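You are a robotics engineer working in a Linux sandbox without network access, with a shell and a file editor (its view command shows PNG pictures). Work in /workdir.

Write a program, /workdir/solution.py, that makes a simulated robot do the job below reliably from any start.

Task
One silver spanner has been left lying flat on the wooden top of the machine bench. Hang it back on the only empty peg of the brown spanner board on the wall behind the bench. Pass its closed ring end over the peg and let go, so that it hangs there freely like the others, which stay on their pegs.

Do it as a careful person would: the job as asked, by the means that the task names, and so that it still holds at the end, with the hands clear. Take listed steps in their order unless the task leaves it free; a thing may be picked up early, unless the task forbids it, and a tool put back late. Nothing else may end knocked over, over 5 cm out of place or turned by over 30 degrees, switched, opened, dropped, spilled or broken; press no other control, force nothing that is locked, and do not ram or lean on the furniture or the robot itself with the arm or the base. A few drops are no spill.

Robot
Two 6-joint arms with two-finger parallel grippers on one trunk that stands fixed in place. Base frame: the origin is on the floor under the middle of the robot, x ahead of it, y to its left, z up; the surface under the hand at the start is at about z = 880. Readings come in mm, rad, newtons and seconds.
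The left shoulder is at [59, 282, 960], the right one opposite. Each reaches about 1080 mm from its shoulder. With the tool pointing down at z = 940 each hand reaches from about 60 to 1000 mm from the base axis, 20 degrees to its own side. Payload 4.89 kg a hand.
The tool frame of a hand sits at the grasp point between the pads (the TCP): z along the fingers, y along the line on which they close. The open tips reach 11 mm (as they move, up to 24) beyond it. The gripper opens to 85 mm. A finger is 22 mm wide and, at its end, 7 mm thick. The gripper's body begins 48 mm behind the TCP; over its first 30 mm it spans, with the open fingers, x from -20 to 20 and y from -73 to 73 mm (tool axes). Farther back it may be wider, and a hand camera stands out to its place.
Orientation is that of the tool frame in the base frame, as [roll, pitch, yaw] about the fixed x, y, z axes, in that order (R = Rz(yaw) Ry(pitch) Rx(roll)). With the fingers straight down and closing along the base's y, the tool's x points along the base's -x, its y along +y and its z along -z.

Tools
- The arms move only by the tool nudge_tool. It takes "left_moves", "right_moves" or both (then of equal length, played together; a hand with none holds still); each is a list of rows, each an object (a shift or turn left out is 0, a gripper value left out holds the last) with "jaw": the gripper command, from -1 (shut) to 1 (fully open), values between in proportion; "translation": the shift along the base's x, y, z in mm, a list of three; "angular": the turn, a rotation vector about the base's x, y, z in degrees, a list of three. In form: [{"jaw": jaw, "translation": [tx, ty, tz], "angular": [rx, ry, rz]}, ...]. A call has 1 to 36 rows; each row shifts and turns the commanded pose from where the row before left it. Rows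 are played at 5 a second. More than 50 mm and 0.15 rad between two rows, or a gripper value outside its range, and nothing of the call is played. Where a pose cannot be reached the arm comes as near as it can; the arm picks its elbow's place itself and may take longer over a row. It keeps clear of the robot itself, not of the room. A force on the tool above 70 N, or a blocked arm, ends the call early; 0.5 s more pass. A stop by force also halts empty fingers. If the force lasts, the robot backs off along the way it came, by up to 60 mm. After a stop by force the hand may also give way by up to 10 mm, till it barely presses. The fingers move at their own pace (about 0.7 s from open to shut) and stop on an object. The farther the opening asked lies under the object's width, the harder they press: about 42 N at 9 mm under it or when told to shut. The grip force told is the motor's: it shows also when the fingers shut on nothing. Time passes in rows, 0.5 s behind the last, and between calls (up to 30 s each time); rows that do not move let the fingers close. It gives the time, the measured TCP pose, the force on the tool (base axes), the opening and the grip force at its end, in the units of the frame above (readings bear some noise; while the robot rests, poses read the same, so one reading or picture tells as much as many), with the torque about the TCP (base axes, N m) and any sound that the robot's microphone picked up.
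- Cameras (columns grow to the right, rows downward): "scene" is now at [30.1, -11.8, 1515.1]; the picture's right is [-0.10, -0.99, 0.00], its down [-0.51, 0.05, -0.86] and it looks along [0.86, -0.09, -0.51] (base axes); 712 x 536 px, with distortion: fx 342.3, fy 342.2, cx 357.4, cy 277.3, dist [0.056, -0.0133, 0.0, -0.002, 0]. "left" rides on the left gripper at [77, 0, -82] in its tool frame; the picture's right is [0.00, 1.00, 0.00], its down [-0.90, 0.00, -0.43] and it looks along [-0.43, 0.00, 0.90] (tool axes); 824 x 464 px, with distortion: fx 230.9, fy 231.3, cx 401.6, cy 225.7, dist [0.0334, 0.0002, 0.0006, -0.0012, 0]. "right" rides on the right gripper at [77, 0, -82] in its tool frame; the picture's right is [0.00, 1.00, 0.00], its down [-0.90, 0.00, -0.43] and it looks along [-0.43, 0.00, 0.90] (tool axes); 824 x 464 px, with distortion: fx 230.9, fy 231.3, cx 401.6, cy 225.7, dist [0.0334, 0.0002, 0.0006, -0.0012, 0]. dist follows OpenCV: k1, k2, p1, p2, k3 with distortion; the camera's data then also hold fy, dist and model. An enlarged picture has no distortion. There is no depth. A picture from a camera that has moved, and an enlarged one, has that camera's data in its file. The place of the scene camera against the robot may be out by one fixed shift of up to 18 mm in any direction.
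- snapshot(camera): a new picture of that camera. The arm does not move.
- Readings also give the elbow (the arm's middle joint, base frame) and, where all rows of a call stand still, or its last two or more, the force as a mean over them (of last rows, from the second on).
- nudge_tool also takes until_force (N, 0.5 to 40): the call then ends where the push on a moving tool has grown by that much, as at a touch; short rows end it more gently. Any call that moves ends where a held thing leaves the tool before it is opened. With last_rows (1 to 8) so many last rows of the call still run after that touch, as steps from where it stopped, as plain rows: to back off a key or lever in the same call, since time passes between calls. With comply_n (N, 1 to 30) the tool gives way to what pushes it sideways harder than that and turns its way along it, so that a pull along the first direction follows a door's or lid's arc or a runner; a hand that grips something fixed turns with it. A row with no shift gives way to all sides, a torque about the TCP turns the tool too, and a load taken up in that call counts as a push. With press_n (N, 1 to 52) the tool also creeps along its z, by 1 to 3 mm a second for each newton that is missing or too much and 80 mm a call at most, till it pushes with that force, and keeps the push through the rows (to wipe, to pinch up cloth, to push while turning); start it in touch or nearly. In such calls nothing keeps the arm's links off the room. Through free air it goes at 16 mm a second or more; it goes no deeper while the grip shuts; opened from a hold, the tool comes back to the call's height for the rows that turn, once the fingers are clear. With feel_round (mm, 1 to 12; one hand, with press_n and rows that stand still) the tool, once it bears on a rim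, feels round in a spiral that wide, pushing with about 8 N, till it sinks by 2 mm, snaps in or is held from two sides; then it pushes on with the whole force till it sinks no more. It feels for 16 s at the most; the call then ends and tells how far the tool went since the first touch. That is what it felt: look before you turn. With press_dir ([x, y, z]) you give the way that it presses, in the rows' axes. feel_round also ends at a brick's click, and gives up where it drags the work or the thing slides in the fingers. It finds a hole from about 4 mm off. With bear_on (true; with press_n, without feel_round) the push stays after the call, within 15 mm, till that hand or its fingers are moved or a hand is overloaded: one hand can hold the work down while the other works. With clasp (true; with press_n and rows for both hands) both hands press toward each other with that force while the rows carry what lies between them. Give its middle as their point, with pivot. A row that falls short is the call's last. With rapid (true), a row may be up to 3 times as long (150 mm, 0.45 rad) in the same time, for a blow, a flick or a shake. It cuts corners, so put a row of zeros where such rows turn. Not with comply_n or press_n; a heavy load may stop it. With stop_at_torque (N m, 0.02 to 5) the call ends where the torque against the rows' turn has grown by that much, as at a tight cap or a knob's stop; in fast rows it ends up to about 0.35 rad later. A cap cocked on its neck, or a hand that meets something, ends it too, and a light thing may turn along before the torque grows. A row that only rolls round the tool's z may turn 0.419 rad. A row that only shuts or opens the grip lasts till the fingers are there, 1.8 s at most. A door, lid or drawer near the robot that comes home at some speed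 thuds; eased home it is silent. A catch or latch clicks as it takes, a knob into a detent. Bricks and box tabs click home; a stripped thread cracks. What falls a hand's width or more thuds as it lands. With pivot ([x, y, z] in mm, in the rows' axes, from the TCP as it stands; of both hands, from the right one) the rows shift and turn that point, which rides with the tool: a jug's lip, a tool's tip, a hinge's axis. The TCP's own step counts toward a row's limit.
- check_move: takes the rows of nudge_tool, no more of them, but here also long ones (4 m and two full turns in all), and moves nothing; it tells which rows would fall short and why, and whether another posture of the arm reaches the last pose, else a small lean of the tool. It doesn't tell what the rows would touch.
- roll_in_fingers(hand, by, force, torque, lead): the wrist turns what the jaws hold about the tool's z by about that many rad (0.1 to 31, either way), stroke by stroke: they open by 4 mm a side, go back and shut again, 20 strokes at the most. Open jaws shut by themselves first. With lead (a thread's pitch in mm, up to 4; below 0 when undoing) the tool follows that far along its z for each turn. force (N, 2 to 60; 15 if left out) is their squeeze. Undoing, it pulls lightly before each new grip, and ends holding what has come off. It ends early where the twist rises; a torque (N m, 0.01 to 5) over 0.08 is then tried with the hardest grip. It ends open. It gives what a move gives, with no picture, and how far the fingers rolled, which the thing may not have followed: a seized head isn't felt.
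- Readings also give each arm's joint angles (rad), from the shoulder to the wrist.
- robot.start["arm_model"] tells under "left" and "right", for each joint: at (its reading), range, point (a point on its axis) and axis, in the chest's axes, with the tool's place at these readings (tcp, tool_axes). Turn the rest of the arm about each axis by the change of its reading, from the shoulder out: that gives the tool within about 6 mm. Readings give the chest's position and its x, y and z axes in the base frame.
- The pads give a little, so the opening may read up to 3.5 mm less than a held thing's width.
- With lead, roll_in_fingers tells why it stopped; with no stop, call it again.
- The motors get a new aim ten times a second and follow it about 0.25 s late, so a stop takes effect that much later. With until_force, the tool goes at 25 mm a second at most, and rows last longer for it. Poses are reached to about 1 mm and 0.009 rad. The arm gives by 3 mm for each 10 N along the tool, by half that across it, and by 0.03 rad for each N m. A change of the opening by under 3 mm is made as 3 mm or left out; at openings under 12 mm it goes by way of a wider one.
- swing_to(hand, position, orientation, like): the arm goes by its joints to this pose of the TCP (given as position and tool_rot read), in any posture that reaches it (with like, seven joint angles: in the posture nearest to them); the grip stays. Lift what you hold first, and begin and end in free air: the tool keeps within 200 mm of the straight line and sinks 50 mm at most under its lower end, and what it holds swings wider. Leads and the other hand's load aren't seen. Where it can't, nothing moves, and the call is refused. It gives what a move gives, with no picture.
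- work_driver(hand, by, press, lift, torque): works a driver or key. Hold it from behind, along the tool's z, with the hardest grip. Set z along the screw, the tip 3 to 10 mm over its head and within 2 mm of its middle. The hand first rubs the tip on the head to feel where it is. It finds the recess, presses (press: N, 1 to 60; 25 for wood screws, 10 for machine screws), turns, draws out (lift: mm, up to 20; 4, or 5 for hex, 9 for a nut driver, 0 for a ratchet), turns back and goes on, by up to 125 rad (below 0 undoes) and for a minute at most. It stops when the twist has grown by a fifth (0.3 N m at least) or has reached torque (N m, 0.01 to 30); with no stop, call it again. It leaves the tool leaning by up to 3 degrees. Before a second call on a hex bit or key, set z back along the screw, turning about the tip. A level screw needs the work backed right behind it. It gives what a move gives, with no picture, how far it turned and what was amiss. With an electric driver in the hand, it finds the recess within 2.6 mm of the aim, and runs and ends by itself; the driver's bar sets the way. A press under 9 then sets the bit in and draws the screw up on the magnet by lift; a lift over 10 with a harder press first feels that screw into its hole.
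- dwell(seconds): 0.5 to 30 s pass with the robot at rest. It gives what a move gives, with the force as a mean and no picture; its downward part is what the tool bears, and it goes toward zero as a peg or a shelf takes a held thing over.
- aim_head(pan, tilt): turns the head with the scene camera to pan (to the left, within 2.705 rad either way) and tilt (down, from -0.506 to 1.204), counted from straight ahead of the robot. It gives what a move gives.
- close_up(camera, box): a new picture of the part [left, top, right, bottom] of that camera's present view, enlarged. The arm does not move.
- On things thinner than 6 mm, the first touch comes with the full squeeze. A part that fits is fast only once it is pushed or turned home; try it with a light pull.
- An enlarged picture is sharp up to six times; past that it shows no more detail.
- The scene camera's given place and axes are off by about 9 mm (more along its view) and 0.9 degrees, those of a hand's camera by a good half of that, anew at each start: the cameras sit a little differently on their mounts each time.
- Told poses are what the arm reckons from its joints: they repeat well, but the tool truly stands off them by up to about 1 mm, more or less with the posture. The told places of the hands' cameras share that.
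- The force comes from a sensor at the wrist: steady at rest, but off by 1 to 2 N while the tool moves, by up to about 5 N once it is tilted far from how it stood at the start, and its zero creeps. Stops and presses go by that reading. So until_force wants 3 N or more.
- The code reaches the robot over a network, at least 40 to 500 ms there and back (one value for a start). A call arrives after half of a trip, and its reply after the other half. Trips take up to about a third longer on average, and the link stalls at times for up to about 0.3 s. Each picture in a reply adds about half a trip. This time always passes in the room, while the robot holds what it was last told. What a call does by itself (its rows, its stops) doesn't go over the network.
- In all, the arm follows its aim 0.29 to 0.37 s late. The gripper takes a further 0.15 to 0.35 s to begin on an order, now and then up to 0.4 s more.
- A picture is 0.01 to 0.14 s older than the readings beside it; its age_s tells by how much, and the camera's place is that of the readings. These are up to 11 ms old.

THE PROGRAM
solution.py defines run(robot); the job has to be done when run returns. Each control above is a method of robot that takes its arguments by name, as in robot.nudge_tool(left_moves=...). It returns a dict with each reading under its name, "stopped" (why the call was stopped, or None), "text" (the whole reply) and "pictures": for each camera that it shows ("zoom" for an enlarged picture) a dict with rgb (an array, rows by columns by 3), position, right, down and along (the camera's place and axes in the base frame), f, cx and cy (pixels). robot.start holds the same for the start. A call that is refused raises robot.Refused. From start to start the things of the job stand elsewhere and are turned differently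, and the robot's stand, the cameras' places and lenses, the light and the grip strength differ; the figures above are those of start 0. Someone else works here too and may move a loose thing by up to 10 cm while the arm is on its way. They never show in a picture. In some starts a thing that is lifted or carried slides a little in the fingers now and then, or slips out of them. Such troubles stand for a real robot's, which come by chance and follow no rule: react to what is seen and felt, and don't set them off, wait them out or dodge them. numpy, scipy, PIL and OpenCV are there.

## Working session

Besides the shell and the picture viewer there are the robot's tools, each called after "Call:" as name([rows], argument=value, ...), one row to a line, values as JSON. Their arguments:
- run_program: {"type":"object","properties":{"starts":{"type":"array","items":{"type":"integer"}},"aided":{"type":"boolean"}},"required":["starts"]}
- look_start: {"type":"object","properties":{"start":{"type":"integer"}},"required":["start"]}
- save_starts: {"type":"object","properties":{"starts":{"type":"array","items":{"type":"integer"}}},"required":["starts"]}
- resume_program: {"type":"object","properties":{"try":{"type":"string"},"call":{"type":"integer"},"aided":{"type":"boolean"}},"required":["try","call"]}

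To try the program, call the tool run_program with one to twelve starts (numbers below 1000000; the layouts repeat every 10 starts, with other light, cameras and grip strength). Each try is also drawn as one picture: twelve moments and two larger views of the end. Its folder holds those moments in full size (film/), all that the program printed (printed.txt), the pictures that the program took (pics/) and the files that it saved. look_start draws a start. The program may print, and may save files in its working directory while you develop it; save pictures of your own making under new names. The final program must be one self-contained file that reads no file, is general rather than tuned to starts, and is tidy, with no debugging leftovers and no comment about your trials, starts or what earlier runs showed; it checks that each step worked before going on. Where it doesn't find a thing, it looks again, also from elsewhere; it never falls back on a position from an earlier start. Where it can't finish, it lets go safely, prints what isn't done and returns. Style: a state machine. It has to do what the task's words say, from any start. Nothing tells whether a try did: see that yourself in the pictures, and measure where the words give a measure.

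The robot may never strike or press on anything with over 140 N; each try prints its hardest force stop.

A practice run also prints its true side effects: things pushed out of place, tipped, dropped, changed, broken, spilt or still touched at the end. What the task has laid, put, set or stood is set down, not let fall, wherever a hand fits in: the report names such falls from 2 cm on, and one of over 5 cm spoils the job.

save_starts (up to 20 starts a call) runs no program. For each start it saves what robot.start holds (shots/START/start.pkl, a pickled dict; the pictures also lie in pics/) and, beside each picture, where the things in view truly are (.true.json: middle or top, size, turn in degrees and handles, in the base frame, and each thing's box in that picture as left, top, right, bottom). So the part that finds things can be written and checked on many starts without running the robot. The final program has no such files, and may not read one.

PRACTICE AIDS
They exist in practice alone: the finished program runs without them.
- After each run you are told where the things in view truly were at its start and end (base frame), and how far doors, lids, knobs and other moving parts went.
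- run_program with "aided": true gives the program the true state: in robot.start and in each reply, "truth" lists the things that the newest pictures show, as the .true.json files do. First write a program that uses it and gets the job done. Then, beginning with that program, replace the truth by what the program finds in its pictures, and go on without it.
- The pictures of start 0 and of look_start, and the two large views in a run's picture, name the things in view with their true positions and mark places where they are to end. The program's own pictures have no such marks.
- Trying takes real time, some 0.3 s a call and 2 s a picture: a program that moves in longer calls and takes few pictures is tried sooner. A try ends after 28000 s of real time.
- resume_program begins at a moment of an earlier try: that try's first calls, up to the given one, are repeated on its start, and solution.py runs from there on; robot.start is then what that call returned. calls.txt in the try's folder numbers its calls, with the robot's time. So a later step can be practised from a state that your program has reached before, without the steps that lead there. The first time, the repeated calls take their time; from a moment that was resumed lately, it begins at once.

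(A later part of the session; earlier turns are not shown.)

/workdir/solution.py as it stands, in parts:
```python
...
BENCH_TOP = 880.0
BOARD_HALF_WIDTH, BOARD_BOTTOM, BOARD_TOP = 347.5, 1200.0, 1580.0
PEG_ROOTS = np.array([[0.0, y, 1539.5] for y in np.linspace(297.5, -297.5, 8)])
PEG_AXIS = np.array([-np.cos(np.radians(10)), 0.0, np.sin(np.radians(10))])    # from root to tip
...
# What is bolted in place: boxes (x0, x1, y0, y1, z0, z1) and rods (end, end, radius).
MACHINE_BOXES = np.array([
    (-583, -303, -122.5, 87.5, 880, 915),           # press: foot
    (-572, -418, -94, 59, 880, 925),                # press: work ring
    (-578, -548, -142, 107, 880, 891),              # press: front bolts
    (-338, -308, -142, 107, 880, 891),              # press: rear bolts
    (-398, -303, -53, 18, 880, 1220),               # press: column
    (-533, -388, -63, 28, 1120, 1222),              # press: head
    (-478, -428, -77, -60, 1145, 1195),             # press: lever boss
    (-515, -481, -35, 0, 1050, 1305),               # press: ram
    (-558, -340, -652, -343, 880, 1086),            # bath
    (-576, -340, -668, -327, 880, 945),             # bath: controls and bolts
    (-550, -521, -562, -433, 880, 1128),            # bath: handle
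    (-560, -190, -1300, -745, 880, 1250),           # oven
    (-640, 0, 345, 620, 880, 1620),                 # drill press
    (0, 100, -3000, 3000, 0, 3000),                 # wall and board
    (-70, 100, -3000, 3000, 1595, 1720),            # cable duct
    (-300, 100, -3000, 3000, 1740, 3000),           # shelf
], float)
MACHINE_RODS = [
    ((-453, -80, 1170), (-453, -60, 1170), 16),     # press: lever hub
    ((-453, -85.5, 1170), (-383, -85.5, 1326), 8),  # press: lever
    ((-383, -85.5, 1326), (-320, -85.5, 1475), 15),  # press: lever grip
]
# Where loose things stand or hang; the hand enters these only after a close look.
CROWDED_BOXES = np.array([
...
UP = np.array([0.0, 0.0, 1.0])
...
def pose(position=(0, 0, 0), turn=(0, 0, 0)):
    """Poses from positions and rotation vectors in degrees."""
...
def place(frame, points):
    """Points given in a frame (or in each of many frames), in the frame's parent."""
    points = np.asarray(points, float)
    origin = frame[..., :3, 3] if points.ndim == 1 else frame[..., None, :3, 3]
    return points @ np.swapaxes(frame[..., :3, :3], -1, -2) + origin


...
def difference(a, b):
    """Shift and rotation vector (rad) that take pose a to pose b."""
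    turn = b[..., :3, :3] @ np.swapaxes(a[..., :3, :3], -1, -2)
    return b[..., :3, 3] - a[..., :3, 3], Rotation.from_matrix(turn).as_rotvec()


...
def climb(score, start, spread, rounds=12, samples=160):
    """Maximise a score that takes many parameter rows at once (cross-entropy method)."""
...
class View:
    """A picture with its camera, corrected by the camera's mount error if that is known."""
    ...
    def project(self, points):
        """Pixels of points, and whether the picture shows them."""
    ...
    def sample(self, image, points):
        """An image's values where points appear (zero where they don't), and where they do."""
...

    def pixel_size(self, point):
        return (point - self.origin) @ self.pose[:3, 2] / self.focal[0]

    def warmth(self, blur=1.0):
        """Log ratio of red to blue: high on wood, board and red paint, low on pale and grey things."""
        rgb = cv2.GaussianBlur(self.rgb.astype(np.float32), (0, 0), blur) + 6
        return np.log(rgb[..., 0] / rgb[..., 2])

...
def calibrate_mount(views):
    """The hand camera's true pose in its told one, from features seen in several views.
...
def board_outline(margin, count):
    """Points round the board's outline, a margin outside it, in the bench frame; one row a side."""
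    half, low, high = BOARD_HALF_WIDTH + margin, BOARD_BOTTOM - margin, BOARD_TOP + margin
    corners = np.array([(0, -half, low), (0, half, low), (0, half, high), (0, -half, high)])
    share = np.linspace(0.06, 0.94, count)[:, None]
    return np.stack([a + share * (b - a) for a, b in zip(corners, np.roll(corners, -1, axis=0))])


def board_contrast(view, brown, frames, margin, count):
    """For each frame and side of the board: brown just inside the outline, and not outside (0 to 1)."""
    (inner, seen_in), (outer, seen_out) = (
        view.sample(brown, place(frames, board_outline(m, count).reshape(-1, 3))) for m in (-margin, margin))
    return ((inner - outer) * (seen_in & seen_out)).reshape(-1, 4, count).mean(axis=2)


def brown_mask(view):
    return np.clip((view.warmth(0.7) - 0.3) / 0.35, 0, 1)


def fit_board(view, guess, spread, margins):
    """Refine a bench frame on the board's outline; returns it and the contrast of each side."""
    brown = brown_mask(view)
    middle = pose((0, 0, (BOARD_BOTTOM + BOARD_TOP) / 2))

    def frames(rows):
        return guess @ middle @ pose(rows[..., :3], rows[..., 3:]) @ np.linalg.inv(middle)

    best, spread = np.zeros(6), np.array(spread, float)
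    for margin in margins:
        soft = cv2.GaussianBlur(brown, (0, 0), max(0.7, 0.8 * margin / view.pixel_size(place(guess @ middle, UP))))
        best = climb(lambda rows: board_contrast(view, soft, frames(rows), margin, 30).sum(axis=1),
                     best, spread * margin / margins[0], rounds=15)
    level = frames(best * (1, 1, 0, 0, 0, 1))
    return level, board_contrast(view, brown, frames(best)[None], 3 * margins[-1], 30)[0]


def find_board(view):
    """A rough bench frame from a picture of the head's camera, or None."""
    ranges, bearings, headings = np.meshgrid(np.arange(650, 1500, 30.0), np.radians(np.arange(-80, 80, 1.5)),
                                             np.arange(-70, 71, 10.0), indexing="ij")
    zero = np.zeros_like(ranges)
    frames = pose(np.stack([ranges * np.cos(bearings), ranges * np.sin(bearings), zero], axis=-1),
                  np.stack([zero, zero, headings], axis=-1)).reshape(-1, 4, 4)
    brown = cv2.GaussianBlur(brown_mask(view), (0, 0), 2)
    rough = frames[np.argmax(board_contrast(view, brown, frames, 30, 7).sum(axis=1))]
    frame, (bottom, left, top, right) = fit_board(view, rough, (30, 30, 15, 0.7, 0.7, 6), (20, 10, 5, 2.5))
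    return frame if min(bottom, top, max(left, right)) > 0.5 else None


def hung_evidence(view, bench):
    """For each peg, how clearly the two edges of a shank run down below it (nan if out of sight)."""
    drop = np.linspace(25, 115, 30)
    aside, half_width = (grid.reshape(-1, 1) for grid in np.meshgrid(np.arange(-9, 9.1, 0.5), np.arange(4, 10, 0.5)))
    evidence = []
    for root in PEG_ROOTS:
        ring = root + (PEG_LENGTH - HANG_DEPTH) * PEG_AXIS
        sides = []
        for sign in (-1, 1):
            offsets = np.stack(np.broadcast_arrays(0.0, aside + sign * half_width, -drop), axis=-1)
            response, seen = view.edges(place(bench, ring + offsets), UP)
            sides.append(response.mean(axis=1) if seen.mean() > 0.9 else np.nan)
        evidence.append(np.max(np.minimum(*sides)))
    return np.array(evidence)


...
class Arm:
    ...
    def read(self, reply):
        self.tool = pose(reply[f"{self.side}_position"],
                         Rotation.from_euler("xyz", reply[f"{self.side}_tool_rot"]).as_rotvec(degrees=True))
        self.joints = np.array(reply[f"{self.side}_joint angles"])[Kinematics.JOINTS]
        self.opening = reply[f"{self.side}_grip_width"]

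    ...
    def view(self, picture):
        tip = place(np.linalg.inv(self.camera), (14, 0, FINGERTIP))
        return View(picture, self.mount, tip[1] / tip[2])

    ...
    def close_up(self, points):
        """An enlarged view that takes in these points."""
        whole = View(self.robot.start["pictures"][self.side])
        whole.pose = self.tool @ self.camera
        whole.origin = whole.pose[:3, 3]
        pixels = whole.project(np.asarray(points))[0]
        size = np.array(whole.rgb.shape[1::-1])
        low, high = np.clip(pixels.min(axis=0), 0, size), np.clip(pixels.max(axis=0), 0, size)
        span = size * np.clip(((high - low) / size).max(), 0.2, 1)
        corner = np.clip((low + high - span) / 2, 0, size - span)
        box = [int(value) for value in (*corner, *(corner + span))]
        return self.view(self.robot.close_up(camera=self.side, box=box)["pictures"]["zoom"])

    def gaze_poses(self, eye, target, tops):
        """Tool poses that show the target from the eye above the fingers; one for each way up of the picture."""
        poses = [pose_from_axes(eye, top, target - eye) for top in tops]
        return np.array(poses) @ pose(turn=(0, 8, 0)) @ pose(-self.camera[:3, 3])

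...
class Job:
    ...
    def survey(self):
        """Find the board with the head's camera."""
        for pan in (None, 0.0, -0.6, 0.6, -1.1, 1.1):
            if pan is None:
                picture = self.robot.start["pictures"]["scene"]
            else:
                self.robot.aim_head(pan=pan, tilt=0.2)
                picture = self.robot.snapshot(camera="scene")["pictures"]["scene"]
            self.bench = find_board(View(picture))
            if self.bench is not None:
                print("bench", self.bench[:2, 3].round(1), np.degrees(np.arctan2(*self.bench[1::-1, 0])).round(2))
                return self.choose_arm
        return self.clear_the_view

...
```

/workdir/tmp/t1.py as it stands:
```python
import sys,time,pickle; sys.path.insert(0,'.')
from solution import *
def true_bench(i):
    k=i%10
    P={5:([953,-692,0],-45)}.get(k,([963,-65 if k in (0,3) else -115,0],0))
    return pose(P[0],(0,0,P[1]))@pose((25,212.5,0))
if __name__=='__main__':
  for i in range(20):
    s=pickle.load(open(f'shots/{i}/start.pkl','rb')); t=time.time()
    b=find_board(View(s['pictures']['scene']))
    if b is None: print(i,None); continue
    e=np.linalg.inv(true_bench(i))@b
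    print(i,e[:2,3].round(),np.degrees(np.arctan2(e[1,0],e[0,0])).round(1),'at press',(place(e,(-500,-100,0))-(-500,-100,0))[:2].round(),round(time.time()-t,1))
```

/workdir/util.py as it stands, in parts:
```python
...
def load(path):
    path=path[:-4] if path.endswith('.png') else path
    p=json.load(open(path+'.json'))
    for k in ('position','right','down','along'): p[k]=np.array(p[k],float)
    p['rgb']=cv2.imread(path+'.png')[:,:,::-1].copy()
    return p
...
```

View /workdir/tmp/a.png

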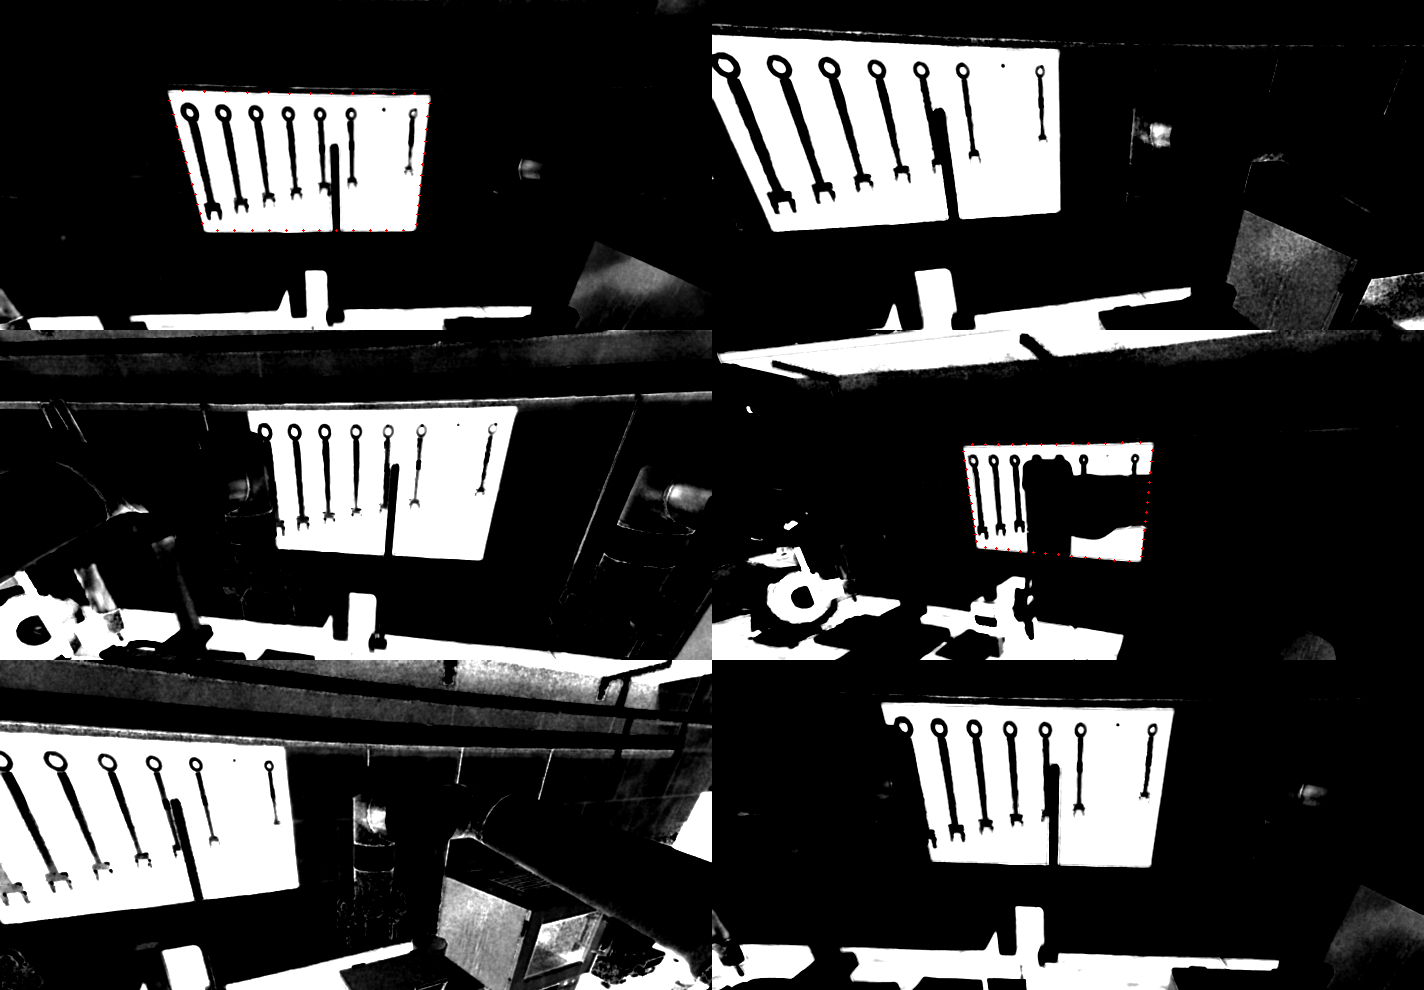

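```bash
cd /workdir && cat > tmp/t3.py <<'E'
import sys,time,pickle; sys.path.insert(0,'.'); sys.path.insert(0,'tmp')
from solution import *
from t1 import true_bench
def err(i,b):
    e=np.linalg.inv(true_bench(i))@b
    return e[:2,3].round(),np.degrees(np.arctan2(e[1,0],e[0,0])).round(1)
for i in (1,2,3,5,9,10):
    s=pickle.load(open(f'shots/{i}/start.pkl','rb')); view=View(s['pictures']['scene'])
    ranges, bearings, headings = np.meshgrid(np.arange(650, 1500, 30.0), np.radians(np.arange(-80, 80, 1.5)),
                                             np.arange(-70, 71, 10.0), indexing="ij")
    zero = np.zeros_like(ranges)
    frames = pose(np.stack([ranges * np.cos(bearings), ranges * np.sin(bearings), zero], axis=-1),
                  np.stack([zero, zero, headings], axis=-1)).reshape(-1, 4, 4)
    brown = cv2.GaussianBlur(brown_mask(view), (0, 0), 2)
    rough = frames[np.argmax(board_contrast(view, brown, frames, 30, 7).sum(axis=1))]
    f,c=fit_board(view, rough, (30, 30, 15, 0.7, 0.7, 6), (20, 10, 5, 2.5))
    f2,c2=fit_board(view, true_bench(i), (30, 30, 15, 0.7, 0.7, 6), (20, 10, 5, 2.5))
    print(i,err(i,rough),err(i,f),c.round(2),err(i,f2),c2.round(2))
E
python3 tmp/t3.py
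```

```text
1 (array([-42.,  -6.]), np.float64(0.0)) (array([-15.,   1.]), np.float64(-2.9)) [0.88 1.   0.99 1.  ] (array([-15.,   1.]), np.float64(-2.9)) [0.88 1.   0.99 1.  ]
2 (array([47.,  2.]), np.float64(-10.0)) (array([27., 13.]), np.float64(-12.1)) [0.3  0.72 0.99 1.  ] (array([-11.,  14.]), np.float64(-1.1)) [0.95 0.7  0.96 1.  ]
3 (array([-19.,  -3.]), np.float64(-10.0)) (array([12., 11.]), np.float64(-10.0)) [0.21 0.76 0.72 1.  ] (array([ 7., 13.]), np.float64(-11.1)) [0.31 0.75 0.73 1.  ]
5 (array([-91., -19.]), np.float64(-5.0)) (array([-22.,  -1.]), np.float64(-2.0)) [0.68 1.   0.97 0.52] (array([-22.,  -1.]), np.float64(-1.9)) [0.68 1.   0.97 0.52]
9 (array([ 20., -27.]), np.float64(-30.0)) (array([ 79., -21.]), np.float64(-23.3)) [0.11 0.72 0.63 0.96] (array([-36.,   3.]), np.float64(-0.2)) [0.96 0.   0.46 0.97]
10 (array([ 44., -21.]), np.float64(-10.0)) (array([ 60., -21.]), np.float64(-11.0)) [0.22 0.77 1.   1.  ] (array([ 60., -21.]), np.float64(-11.1)) [0.22 0.79 1.   1.  ]
```

```bash
cd /workdir && cat > tmp/t4.py <<'E'
import sys,time,pickle; sys.path.insert(0,'.'); sys.path.insert(0,'tmp')
from solution import *
from t1 import true_bench
L=pickle.load(open('runs/005_start1/log.pkl','rb'))
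views=[View(L[i]) for i in (0,1,2,3,4,5,14,15,16,17,18)]
m,n=calibrate_mount(views); print(m[:3,3],np.degrees(difference(np.eye(4),m)[1]),n)
pickle.dump(m,open('tmp/m1.pkl','wb'))
b=true_bench(1); out=[]
for i in (14,16,18):
    v=View(L[i],m)
    ys=np.arange(400,-400,-0.5); zs=np.arange(1620,1160,-0.5)
    P=np.stack(np.broadcast_arrays(0.0,ys[None,:],zs[:,None]),-1)
    im,seen=v.sample(v.rgb,place(b,P)); im=im.copy()
    for y in (347.5,-347.5): im[::8,int((400-y)*2)]=(0,255,0)
    for z in (1580,1200): im[int((1620-z)*2),::8]=(0,255,0)
    out.append(im)
cv2.imwrite('tmp/a.png',out[1][:,:,::-1])
cv2.imwrite('tmp/b.png',L[16]['rgb'][:,:,::-1])
E
python3 tmp/t4.py
```

```text
[  5.3959267  -11.5232804    1.54007204] [-0.3481494   0.58006145  0.28701158] 472
```

View /workdir/tmp/a.png

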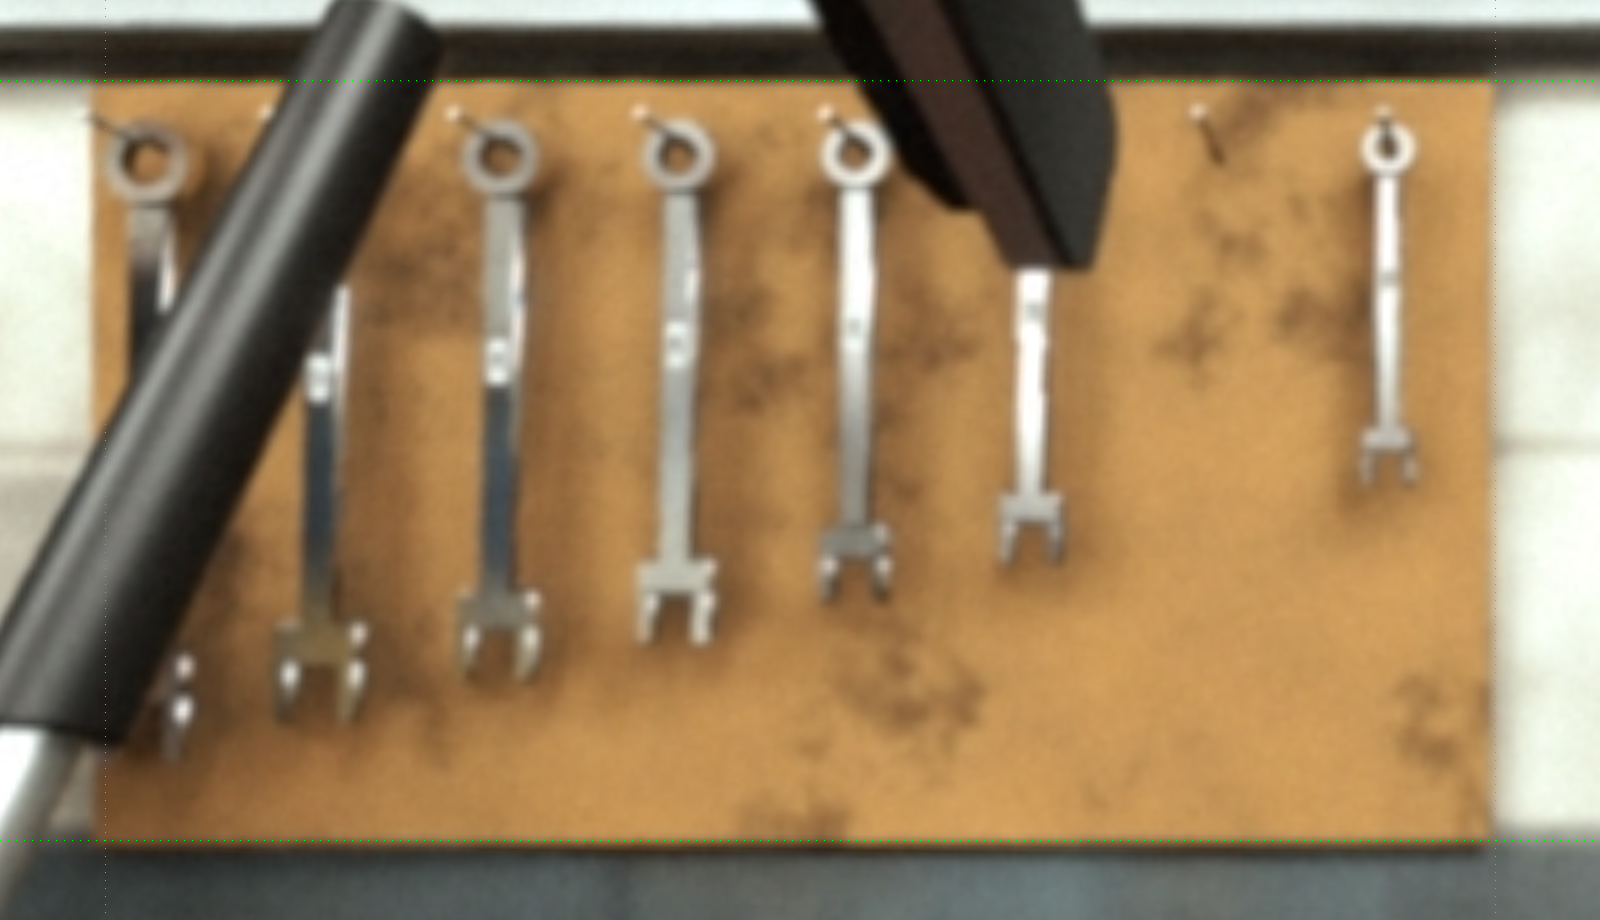

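```bash
cd /workdir && python3 - <<'E'
import re
s=open('solution.py').read()
s=s.replace("BOARD_HALF_WIDTH, BOARD_BOTTOM, BOARD_TOP = 347.5,","BOARD_HALF_WIDTH, BOARD_BOTTOM, BOARD_TOP = 350.0,")
s=s.replace("np.linspace(297.5, -297.5, 8)","np.linspace(295, -300, 8)")
a=s.index("MACHINE_BOXES = np.array(["); b=s.index("# Where loose things stand")
s=s[:a]+'''MACHINE_BOXES = np.array([
    (-583, -303, -125, 85, 880, 915),               # press: foot
    (-572, -418, -96, 56, 880, 925),                # press: work ring
    (-578, -548, -144.5, 104.5, 880, 891),          # press: front bolts
    (-338, -308, -144.5, 104.5, 880, 891),          # press: rear bolts
    (-398, -303, -55, 15, 880, 1220),               # press: column
    (-533, -388, -65, 25, 1120, 1222),              # press: head
    (-478, -428, -80, -62, 1145, 1195),             # press: lever boss
    (-515, -481, -38, -2, 1050, 1305),              # press: ram
    (-558, -340, -655, -345, 880, 1086),            # bath
    (-576, -340, -670, -330, 880, 945),             # bath: controls and bolts
    (-550, -521, -565, -435, 880, 1128),            # bath: handle
    (-560, -190, -1300, -748, 880, 1250),           # oven
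    (-640, 0, 342, 620, 880, 1620),                 # drill press
    (0, 100, -3000, 3000, 0, 3000),                 # wall and board
    (-70, 100, -3000, 3000, 1595, 1720),            # cable duct
    (-300, 100, -3000, 3000, 1740, 3000),           # shelf
], float)
MACHINE_RODS = [
    ((-453, -83, 1170), (-453, -63, 1170), 16),     # press: lever hub
    ((-453, -88, 1170), (-383, -88, 1326), 8),      # press: lever
    ((-383, -88, 1326), (-320, -88, 1475), 15),     # press: lever grip
]
'''+s[b:]
a=s.index("def brown_mask(view):"); b=s.index("def hung_evidence")
s=s[:a]+'''def brown_mask(view):
    """How brown each pixel is (0 to 1); the gaps that hung tools leave in brown areas are filled."""
    rgb = cv2.GaussianBlur(view.rgb.astype(np.float32), (0, 0), 0.7)
    warm, chroma = view.warmth(0.7) > 0.55, rgb[..., 0] - rgb[..., 2]
    brown = np.clip(chroma / np.maximum(cv2.dilate(chroma * warm, np.ones((7, 7))), 45), 0, 1)
    brown *= cv2.dilate(warm.astype(np.uint8), np.ones((5, 5)))
    return np.maximum(brown, ndimage.binary_erosion(ndimage.binary_fill_holes(brown > 0.5), iterations=2))


def fit_board(view, guess, spread, margins):
    """Refine a bench frame on the board's outline; returns it and the contrast of each side."""
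    brown = brown_mask(view)
    middle = pose((0, 0, (BOARD_BOTTOM + BOARD_TOP) / 2))

    def frames(rows):
        return guess @ middle @ pose(rows[..., :3], rows[..., 3:]) @ np.linalg.inv(middle)

    best, spread = np.zeros(6), np.array(spread, float)
    for margin in margins:
        soft = cv2.GaussianBlur(brown, (0, 0), max(0.7, 0.8 * margin / view.pixel_size(place(guess @ middle, UP))))
        best = climb(lambda rows: board_contrast(view, soft, frames(rows), margin, 30).sum(axis=1),
                     best, spread * margin / margins[0], rounds=15)
    level = frames(best * (1, 1, 0, 0, 0, 1))
    return level, board_contrast(view, brown, frames(best)[None], 3 * margins[-1], 30)[0]


def find_board(view):
    """A rough bench frame from a picture of the head's camera, or None."""
    ranges, bearings, headings = np.meshgrid(np.arange(650, 1500, 30.0), np.radians(np.arange(-80, 80, 1.5)),
                                             np.arange(-70, 71, 10.0), indexing="ij")
    zero = np.zeros_like(ranges)
    frames = pose(np.stack([ranges * np.cos(bearings), ranges * np.sin(bearings), zero], axis=-1),
                  np.stack([zero, zero, headings], axis=-1)).reshape(-1, 4, 4)
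    brown = cv2.GaussianBlur(brown_mask(view), (0, 0), 2)
    rough = frames[np.argmax(board_contrast(view, brown, frames, 30, 7).sum(axis=1))]
    frame, (bottom, left, top, right) = fit_board(view, rough, (30, 30, 15, 0.7, 0.7, 6), (20, 10, 5, 2.5))
    return frame if min(bottom, top, max(left, right)) > 0.5 else None


'''+s[b:]
open('solution.py','w').write(s)
E
sed -i 's/pose((25,212.5,0))/pose((25,215,0))/' tmp/t1.py; python3 tmp/t1.py; python3 tmp/t3.py; python3 tmp/t2.py
```

```text
0 [ 5. -6.] -0.6 at press [ 4. -1.] 0.4
1 [ -8. -10.] 1.2 at press [ -6. -20.] 0.3
2 None
3 None
4 [-15. -10.] 0.2 at press [-14. -11.] 0.3
5 [-7. -3.] 1.2 at press [ -5. -13.] 0.3
6 [-26.   2.] 1.0 at press [-24.  -7.] 0.3
7 [-32.   1.] -0.5 at press [-33.   5.] 0.3
8 [ 6. -5.] 0.2 at press [ 6. -6.] 0.3
9 None
10 None
11 [ 1. 17.] 1.3 at press [4. 6.] 0.3
12 [ -8. -15.] 1.0 at press [ -6. -23.] 0.3
13 [19. -4.] -1.9 at press [16. 12.] 0.3
14 [ 0. -7.] 0.9 at press [  2. -15.] 0.3
15 None
16 [13. -5.] 0.6 at press [ 14. -10.] 0.3
17 [ 2. -3.] -0.5 at press [1. 2.] 0.3
18 [6. 3.] 1.6 at press [  9. -11.] 0.3
19 [-15.   3.] 0.7 at press [-14.  -3.] 0.3
1 (array([-10., -32.]), np.float64(10.0)) (array([ -8., -10.]), np.float64(1.2)) [0.79 0.96 0.85 0.93] (array([-9., -9.]), np.float64(0.9)) [0.79 0.96 0.84 0.93]
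2 (array([47., -0.]), np.float64(-10.0)) (array([39.,  7.]), np.float64(-10.1)) [0.3  0.73 0.96 1.  ] (array([0., 7.]), np.float64(0.5)) [0.91 0.67 0.95 0.97]
3 (array([-19.,  -5.]), np.float64(-10.0)) (array([19.,  5.]), np.float64(-8.2)) [0.31 0.59 0.8  0.95] (array([19.,  5.]), np.float64(-8.1)) [0.31 0.59 0.8  0.95]
5 (array([-63., -12.]), np.float64(-5.0)) (array([-7., -3.]), np.float64(1.2)) [0.57 0.75 0.82 0.41] (array([-7., -2.]), np.float64(1.2)) [0.58 0.75 0.82 0.42]
9 (array([ 20., -30.]), np.float64(-30.0)) (array([ 73., -24.]), np.float64(-24.2)) [0.13 0.53 0.73 0.99] (array([-6., -8.]), np.float64(0.3)) [0.8  0.   0.65 0.99]
10 (array([ 74., -20.]), np.float64(-10.0)) (array([ 64., -25.]), np.float64(-10.3)) [0.3  0.64 0.89 0.99] (array([ 64., -24.]), np.float64(-10.5)) [0.31 0.64 0.89 0.99]
```

View /workdir/tmp/a.png

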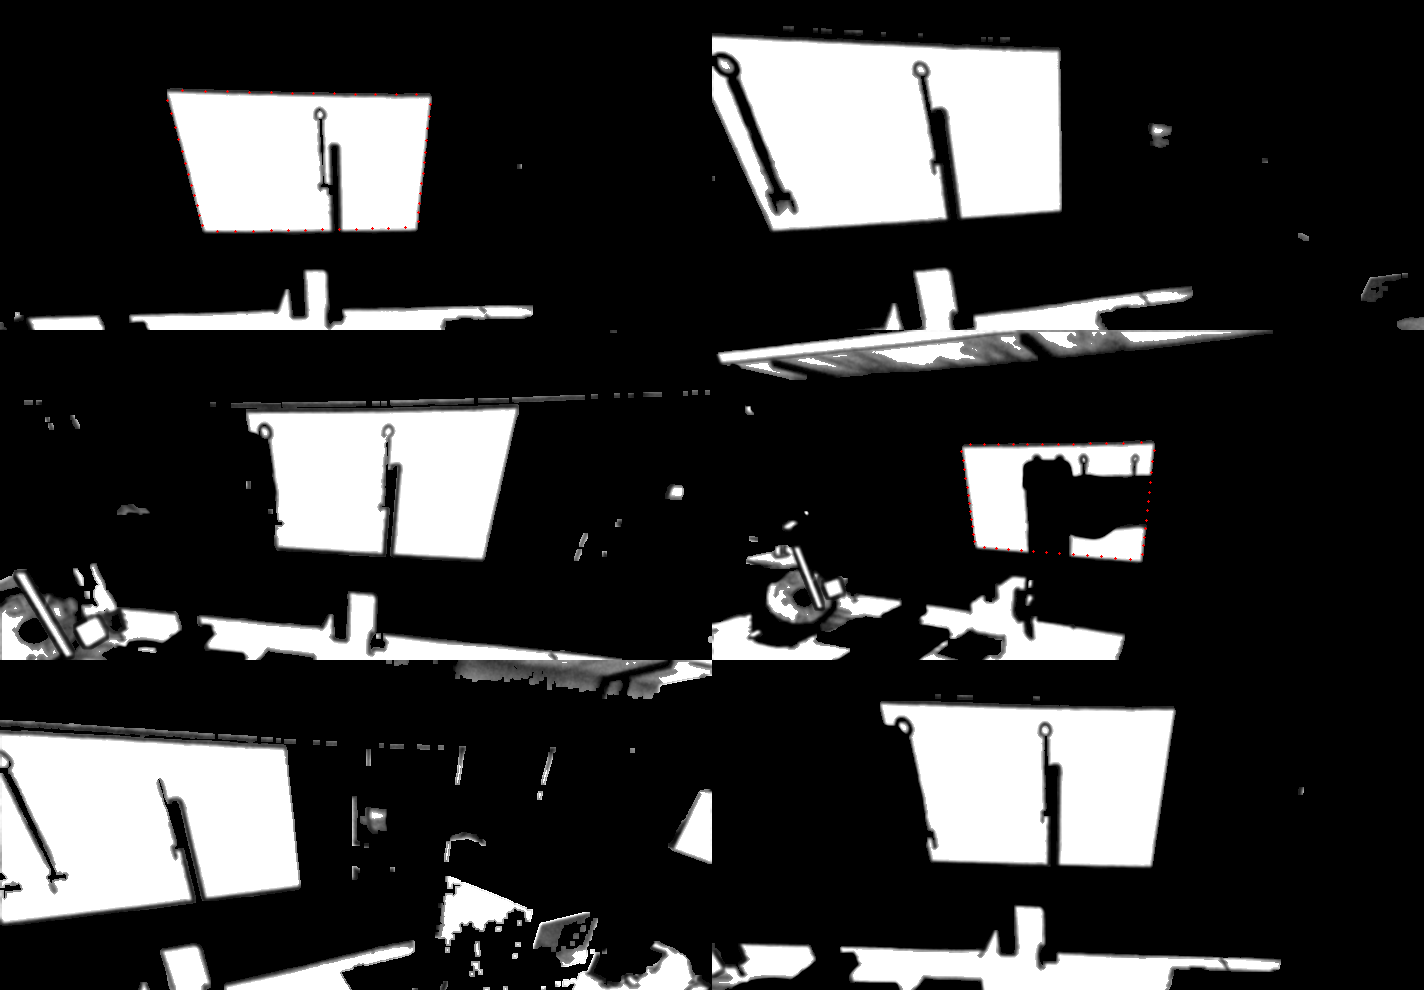

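```bash
cd /workdir && python3 - <<'E'
s=open('solution.py').read()
a=s.index("def fit_board(view"); b=s.index("def hung_evidence")
s=s[:a]+'''def board_score(contrast):
    """One of the upright sides may be hidden, so the weaker one counts little."""
    bottom, left, top, right = np.moveaxis(contrast, -1, 0)
    return bottom + top + np.maximum(left, right) + 0.25 * np.minimum(left, right)


def fit_board(view, guess, spread, margins):
    """Refine a bench frame on the board's outline; returns it and the contrast of each side.

    The fit may also raise and tilt the board a little, which stands for the camera's own errors.
    """
    brown, spread = brown_mask(view), np.array(spread, float)
    middle = pose((0, 0, (BOARD_BOTTOM + BOARD_TOP) / 2))

    def frames(rows):
        return guess @ middle @ pose(rows[..., :3], rows[..., 3:]) @ np.linalg.inv(middle)

    def score(rows):
        unlikely = ((rows / spread)[:, 2:5] ** 2).sum(axis=1)
        return board_score(board_contrast(view, soft, frames(rows), margin, 30)) - 0.01 * unlikely

    best = np.zeros(6)
    for margin in margins:
        soft = cv2.GaussianBlur(brown, (0, 0), max(0.7, 0.8 * margin / view.pixel_size(place(guess @ middle, UP))))
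        best = climb(score, best, spread * margin / margins[0], rounds=15)
    return frames(best * (1, 1, 0, 0, 0, 1)), board_contrast(view, brown, frames(best)[None], 3 * margins[-1], 30)[0]


def find_board(view):
    """A rough bench frame from a picture of the head's camera, or None."""
    ranges, bearings = (grid.ravel() for grid in np.meshgrid(np.arange(650, 1500, 30.0),
                                                             np.radians(np.arange(-80, 80, 1.5))))
    origins = np.column_stack([ranges * np.cos(bearings), ranges * np.sin(bearings), 0 * ranges])
    brown, guesses = cv2.GaussianBlur(brown_mask(view), (0, 0), 4), []
    for heading in range(-72, 73, 8):
        frames = pose(origins, (0, 0, heading))
        scores = board_score(board_contrast(view, brown, frames, 25, 9))
        guesses.append((scores.max(), frames[np.argmax(scores)]))
    guesses.sort(key=lambda guess: -guess[0])
    fits = [fit_board(view, guess, (25, 25, 12, 0.7, 0.7, 4), (12, 6, 2.5)) for _, guess in guesses[:6]]
    frame, (bottom, left, top, right) = max(fits, key=lambda fit: board_score(fit[1]))
    return frame if min(bottom, top, max(left, right)) > 0.5 else None


'''+s[b:]
open('solution.py','w').write(s)
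E
python3 tmp/t1.py
```

```text
0 [ 5. -6.] -1.0 at press [4. 3.] 0.8
1 [-9. -6.] -0.6 at press [-10.  -1.] 0.8
2 [-2.  8.] 0.2 at press [-2.  6.] 0.8
3 [-19.   6.] 0.3 at press [-19.   4.] 0.8
4 [ -8. -11.] -0.7 at press [-10.  -4.] 0.9
5 [-7. -2.] 1.2 at press [ -4. -12.] 0.8
6 [-24.   5.] 0.6 at press [-23.  -0.] 0.8
7 [-32.   2.] -1.3 at press [-34.  13.] 0.8
8 [ 8. -4.] -0.6 at press [7. 1.] 0.9
9 [-10.  -7.] 0.4 at press [ -9. -10.] 0.8
10 [ 22. -22.] -1.0 at press [ 20. -13.] 0.8
11 [ 6. 19.] 1.4 at press [9. 7.] 0.8
12 [  0. -12.] 1.2 at press [  2. -22.] 0.8
13 [ 3. -1.] -0.6 at press [2. 5.] 0.8
14 [ 8. -5.] 1.6 at press [ 11. -18.] 0.8
15 None
16 [14. -5.] 0.5 at press [ 15. -10.] 0.8
17 [ 2. -2.] -0.6 at press [1. 3.] 0.8
18 [9. 4.] 0.5 at press [10.  0.] 0.8
19 [-14.   3.] 0.6 at press [-13.  -3.] 0.8
```

```bash
cd /workdir && cat > tmp/t3.py <<'E'
import sys,time,pickle; sys.path.insert(0,'.'); sys.path.insert(0,'tmp')
from solution import *
from t1 import true_bench
def err(i,b):
    e=np.linalg.inv(true_bench(i))@b
    return e[:2,3].round(),np.degrees(np.arctan2(e[1,0],e[0,0])).round(1)
for i in (15,):
    s=pickle.load(open(f'shots/{i}/start.pkl','rb')); view=View(s['pictures']['scene'])
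    f2,c2=fit_board(view, true_bench(i), (25, 25, 12, 0.7, 0.7, 4), (12, 6, 2.5))
    print(i,err(i,f2),c2.round(2))
    cv2.imwrite('tmp/a.png',np.hstack([view.rgb[:,:,::-1],np.dstack([(brown_mask(view)*255).astype(np.uint8)]*3)]))
E
python3 tmp/t3.py
```

```text
15 (array([-10., -18.]), np.float64(2.5)) [0.44 0.7  0.72 0.36]
```

View /workdir/tmp/a.png

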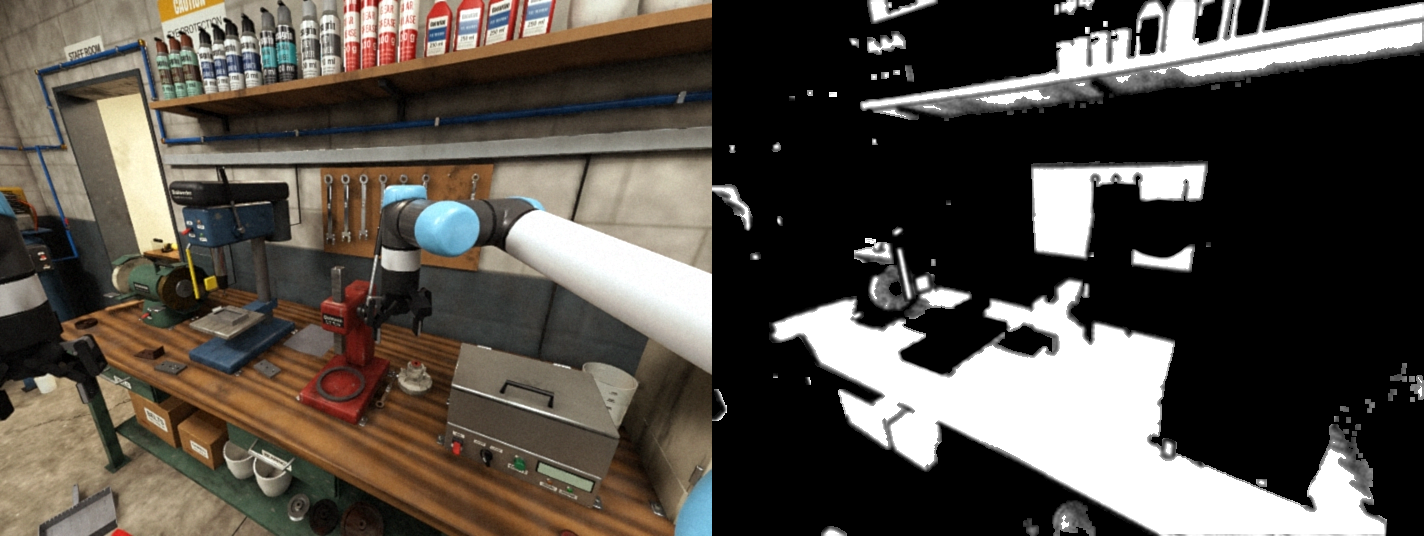

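Call:
save_starts(starts=[25,35,45,55,65,75,85,95])

```text
shots/25: start.pkl, pics/000_scene.true.json, pics/000_right.true.json, pics/000_left.true.json
shots/35: start.pkl, pics/000_scene.true.json, pics/000_right.true.json, pics/000_left.true.json
shots/45: start.pkl, pics/000_scene.true.json, pics/000_right.true.json, pics/000_left.true.json
shots/55: start.pkl, pics/000_scene.true.json, pics/000_right.true.json, pics/000_left.true.json
shots/65: start.pkl, pics/000_scene.true.json, pics/000_right.true.json, pics/000_left.true.json
shots/75: start.pkl, pics/000_scene.true.json, pics/000_right.true.json, pics/000_left.true.json
shots/85: start.pkl, pics/000_scene.true.json, pics/000_right.true.json, pics/000_left.true.json
shots/95: start.pkl, pics/000_scene.true.json, pics/000_right.true.json, pics/000_left.true.json
```

```bash
cd /workdir && sed -i 's/return frame if min(bottom, top, max(left, right)) > 0.5 else None/print("contrast", bottom, left, top, right)\n    return frame if min(bottom, top, max(left, right)) > 0.35 else None/' solution.py && sed -i 's/for i in range(20):/for i in eval(sys.argv[1]):/' tmp/t1.py && python3 tmp/t1.py "range(5,100,10)"; sed -i '/print("contrast"/d' solution.py
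```

```text
contrast 0.58186877 0.73824966 0.81640846 0.43315598
5 [-7. -2.] 1.2 at press [ -4. -12.] 0.8
contrast 0.45064238 0.69947714 0.7209349 0.39130643
15 [ -8. -17.] 2.6 at press [ -3. -39.] 0.8
contrast 0.6237896 0.83828473 0.8164833 0.35534894
25 [-5. -9.] 1.7 at press [ -1. -24.] 0.8
contrast 0.5461245 0.9003357 0.815933 0.4423951
35 [  7. -23.] 2.1 at press [ 11. -42.] 0.8
contrast 0.47699133 0.66087615 0.7640766 0.37296477
45 [17. -7.] 2.0 at press [ 21. -25.] 0.8
contrast 0.4641094 0.7397932 0.7585056 0.37629128
55 [-19. -31.] 2.2 at press [-14. -50.] 0.8
contrast 0.52307725 0.7524497 0.7091879 0.27914423
65 [-15.   0.] 2.2 at press [-11. -19.] 0.8
contrast 0.598404 0.97117525 0.78857523 0.36605805
75 [-21.  -5.] 1.4 at press [-18. -17.] 0.8
contrast 0.46743563 0.7730816 0.7401346 0.38058975
85 [-21. -11.] 1.7 at press [-18. -26.] 0.8
contrast 0.4554597 0.72403884 0.72281325 0.35193476
95 [-7. -2.] 2.7 at press [ -2. -25.] 0.8
```

```bash
cd /workdir && python3 - <<'E'
s=open('solution.py').read()
s=s.replace('''    def pixel_size(self, point):
''','''    def box_round(self, points):
        """The box to enlarge so that these points are in the picture."""
        pixels = self.project(np.reshape(points, (-1, 3)))[0]
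        size = np.array(self.rgb.shape[1::-1])
        low, high = np.clip(pixels.min(axis=0), 0, size), np.clip(pixels.max(axis=0), 0, size)
        span = size * np.clip(((high - low) / size).max(), 0.2, 1)
        corner = np.clip((low + high - span) / 2, 0, size - span)
        return [int(value) for value in (*corner, *(corner + span))]

    def pixel_size(self, point):
''')
a=s.index("        pixels = whole.project(np.asarray(points))[0]"); b=s.index("    def gaze_poses")
s=s[:a]+'''        return self.view(self.robot.close_up(camera=self.side, box=whole.box_round(points))["pictures"]["zoom"])

'''+s[b:]
s=s.replace('''            self.bench = find_board(View(picture))
            if self.bench is not None:
''','''            rough = find_board(View(picture))
            if rough is not None:
                box = View(picture).box_round(place(rough, board_outline(90, 5)))
                enlarged = View(self.robot.close_up(camera="scene", box=box)["pictures"]["zoom"])
                self.bench = fit_board(enlarged, rough, (12, 12, 12, 0.7, 0.7, 2), (8, 3, 1.2))[0]
''')
open('solution.py','w').write(s)
E
python3 -c "import solution"
```

```text
(no output)
```

Call:
run_program(starts=[1])

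```text
start 1: the program ran to its end; ended at 151 s after 63 calls; force stops 0; side effects: none; picture: runs/008_start1/film.png
truly, at the start (base frame, mm): spanner middle [391.0, -50.0, 883.0], turned 90.0 degrees; seventh spanner peg top [963.0, -115.0, 1547.0], turned -90.0 degrees; ultrasonic bath lid middle [538.0, -400.0, 1078.0], turned to -0.0 degrees (shut 0.0, open 100.0); arbor press ram middle [490.0, 80.0, 1175.0], slid to 0.0 (shut 0.0, open 78.0); drill quill middle [510.0, 580.0, 1253.0], slid to -0.0 (shut 0.0, open 70.0); drill guard middle [445.0, 580.0, 1215.0], turned to 0.0 degrees (shut 0.0, open 110.0); arbor press lever middle [612.0, 12.0, 1342.0], turned to 0.0 degrees (shut 0.0, open 124.0); ultrasonic bath switch middle [424.0, -280.0, 919.0], turned to -25.0 degrees (shut -25.0, open 25.0); cream case bearing middle [447.0, -120.0, 958.0], slid to 0.0 (shut 0.0, open 10.0); drill feed lever middle [529.0, 495.0, 1475.0], turned to -0.0 degrees (shut 0.0, open 100.0); ultrasonic timer dial middle [429.0, -345.0, 920.0], turned to 0.0 degrees (shut 0.0, open 60.0); ultrasonic start button middle [432.0, -410.0, 935.0], slid to -0.0 (shut 0.0, open 5.0); drilled mounting plate middle [480.0, 380.0, 886.0], turned 78.0 degrees; crankcase half middle [447.0, -120.0, 917.0], turned 90.0 degrees; shop rag middle [728.0, 342.0, 881.0], its own corners [[827.0, 238.0, 881.0], [833.0, 436.0, 881.0], [634.0, 442.0, 881.0], [628.0, 245.0, 881.0]], 100% lying open; greasy bearing middle [350.0, -500.0, 885.0], turned 90.0 degrees
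truly, at the end (base frame, mm): spanner middle [960.0, -115.0, 1455.0], turned -91.0 degrees; seventh spanner peg top [963.0, -115.0, 1547.0], turned -90.0 degrees; ultrasonic bath lid middle [538.0, -400.0, 1078.0], turned to -0.0 degrees (shut 0.0, open 100.0); arbor press ram middle [490.0, 80.0, 1175.0], slid to 0.0 (shut 0.0, open 78.0); drill quill middle [510.0, 580.0, 1253.0], slid to -0.0 (shut 0.0, open 70.0); drill guard middle [445.0, 580.0, 1215.0], turned to 0.0 degrees (shut 0.0, open 110.0); arbor press lever middle [612.0, 12.0, 1342.0], turned to 0.0 degrees (shut 0.0, open 124.0); ultrasonic bath switch middle [424.0, -280.0, 919.0], turned to -25.0 degrees (shut -25.0, open 25.0); cream case bearing middle [447.0, -120.0, 958.0], slid to 0.0 (shut 0.0, open 10.0); drill feed lever middle [529.0, 495.0, 1475.0], turned to -0.0 degrees (shut 0.0, open 100.0); ultrasonic timer dial middle [429.0, -345.0, 920.0], turned to 0.0 degrees (shut 0.0, open 60.0); ultrasonic start button middle [432.0, -410.0, 935.0], slid to -0.0 (shut 0.0, open 5.0); drilled mounting plate middle [480.0, 380.0, 886.0], turned 78.0 degrees; crankcase half middle [447.0, -120.0, 917.0], turned 90.0 degrees; shop rag middle [728.0, 342.0, 881.0], its own corners [[827.0, 238.0, 881.0], [833.0, 436.0, 881.0], [634.0, 442.0, 881.0], [628.0, 245.0, 881.0]], 100% lying open; greasy bearing middle [350.0, -500.0, 885.0], turned 90.0 degrees
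truly, parts that move: ultrasonic bath lid turns from 0 (shut) to 100 (open) degrees: -0 at the start, -0 to -0 on the way, -0 at the end; arbor press ram slides from 0 (shut) to 78 (open) mm: 0 at the start, 0 to 0 on the way, 0 at the end; drill quill slides from 0 (shut) to 70 (open) mm: -0 at the start, -0 to -0 on the way, -0 at the end; drill guard turns from 0 (shut) to 110 (open) degrees: 0 at the start, 0 to 0 on the way, 0 at the end; arbor press lever turns from 0 (shut) to 124 (open) degrees: 0 at the start, 0 to 0 on the way, 0 at the end; ultrasonic bath switch turns from -25 (shut) to 25 (open) degrees: -25 at the start, -25 to -25 on the way, -25 at the end; cream case bearing slides from 0 (shut) to 10 (open) mm: 0 at the start, 0 to 0 on the way, 0 at the end; drill feed lever turns from 0 (shut) to 100 (open) degrees: -0 at the start, -0 to -0 on the way, -0 at the end
state: survey
bench [981.6  93. ] -0.3
state: choose_arm
state: calibrate
mount 5 159 [  6.52 -10.32   4.55] [-0.322  0.428 -0.093]
state: read_board
board [991.2 101. ] -0.06 [0.89 0.39 0.69 1.  ] [0.63 0.61 0.57 0.67 0.8  0.82 0.06 0.63]
state: search
detect [({'ring': np.float64(0.69), 'shank': np.float64(0.62), 'label': np.float64(0.75), 'jaw': np.float64(0.49)}, array([306., -51., 878.])), ({'ring': np.float64(0.3), 'shank': np.float64(0.56), 'label': np.float64(-0.21), 'jaw': np.float64(0.24)}, array([479., -50., 880.]))]
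state: inspect
inspect 5 [390.6 -49.8 882.4] [-1.    -0.006  0.005] [-0.005 -0.042 -0.999] {'ring': np.float64(0.65), 'shank': np.float64(0.61), 'label': np.float64(0.52), 'jaw': np.float64(0.48)}
grasp worth 7.46703787691222 5676 1
grasp [76.   0.  20.7] [0. 0. 0.] 24.4 True
state: reach_down
relook [390.3 -48.7 882.4] 1.3 {'ring': np.float64(0.56), 'shank': np.float64(0.63), 'label': np.float64(0.82), 'jaw': np.float64(0.0)}
relook [389.4 -48.4 882.4] 1.1 {'ring': np.float64(0.5), 'shank': np.float64(0.68), 'label': np.float64(0.83), 'jaw': np.float64(0.0)}
touch [0.3 0.1 0.8]
state: take
width 12.8
state: carry
held [75.4  1.4 25.4] [-0.4 -1.1 -0.9] {'ring': np.float64(0.53), 'shank': np.float64(0.65), 'label': np.float64(0.8), 'jaw': np.float64(0.0)}
state: aim
tip [ 940.1 -115.2 1548. ] [-1.7 -1.3 -0.2] 0.13
held [75.4  1.4 25.9] [ 1.  -1.5 -1. ] {'ring': np.float64(0.53), 'shank': np.float64(0.68), 'label': np.float64(0.0), 'jaw': np.float64(0.0)}
state: thread
held [75.3  1.3 25.8] [ 2.6 -1.2  0.5] {'ring': np.float64(0.51), 'shank': np.float64(0.64), 'label': np.float64(0.0), 'jaw': np.float64(0.0)}
lowered True 5.0 [0.236 0.852 0.41  2.85  1.798 2.979]
state: release
state: verify
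verify [0.73 0.6  0.58 0.7  0.82 0.81 0.76 0.61]
state: finish
done: the spanner hangs on its peg
```

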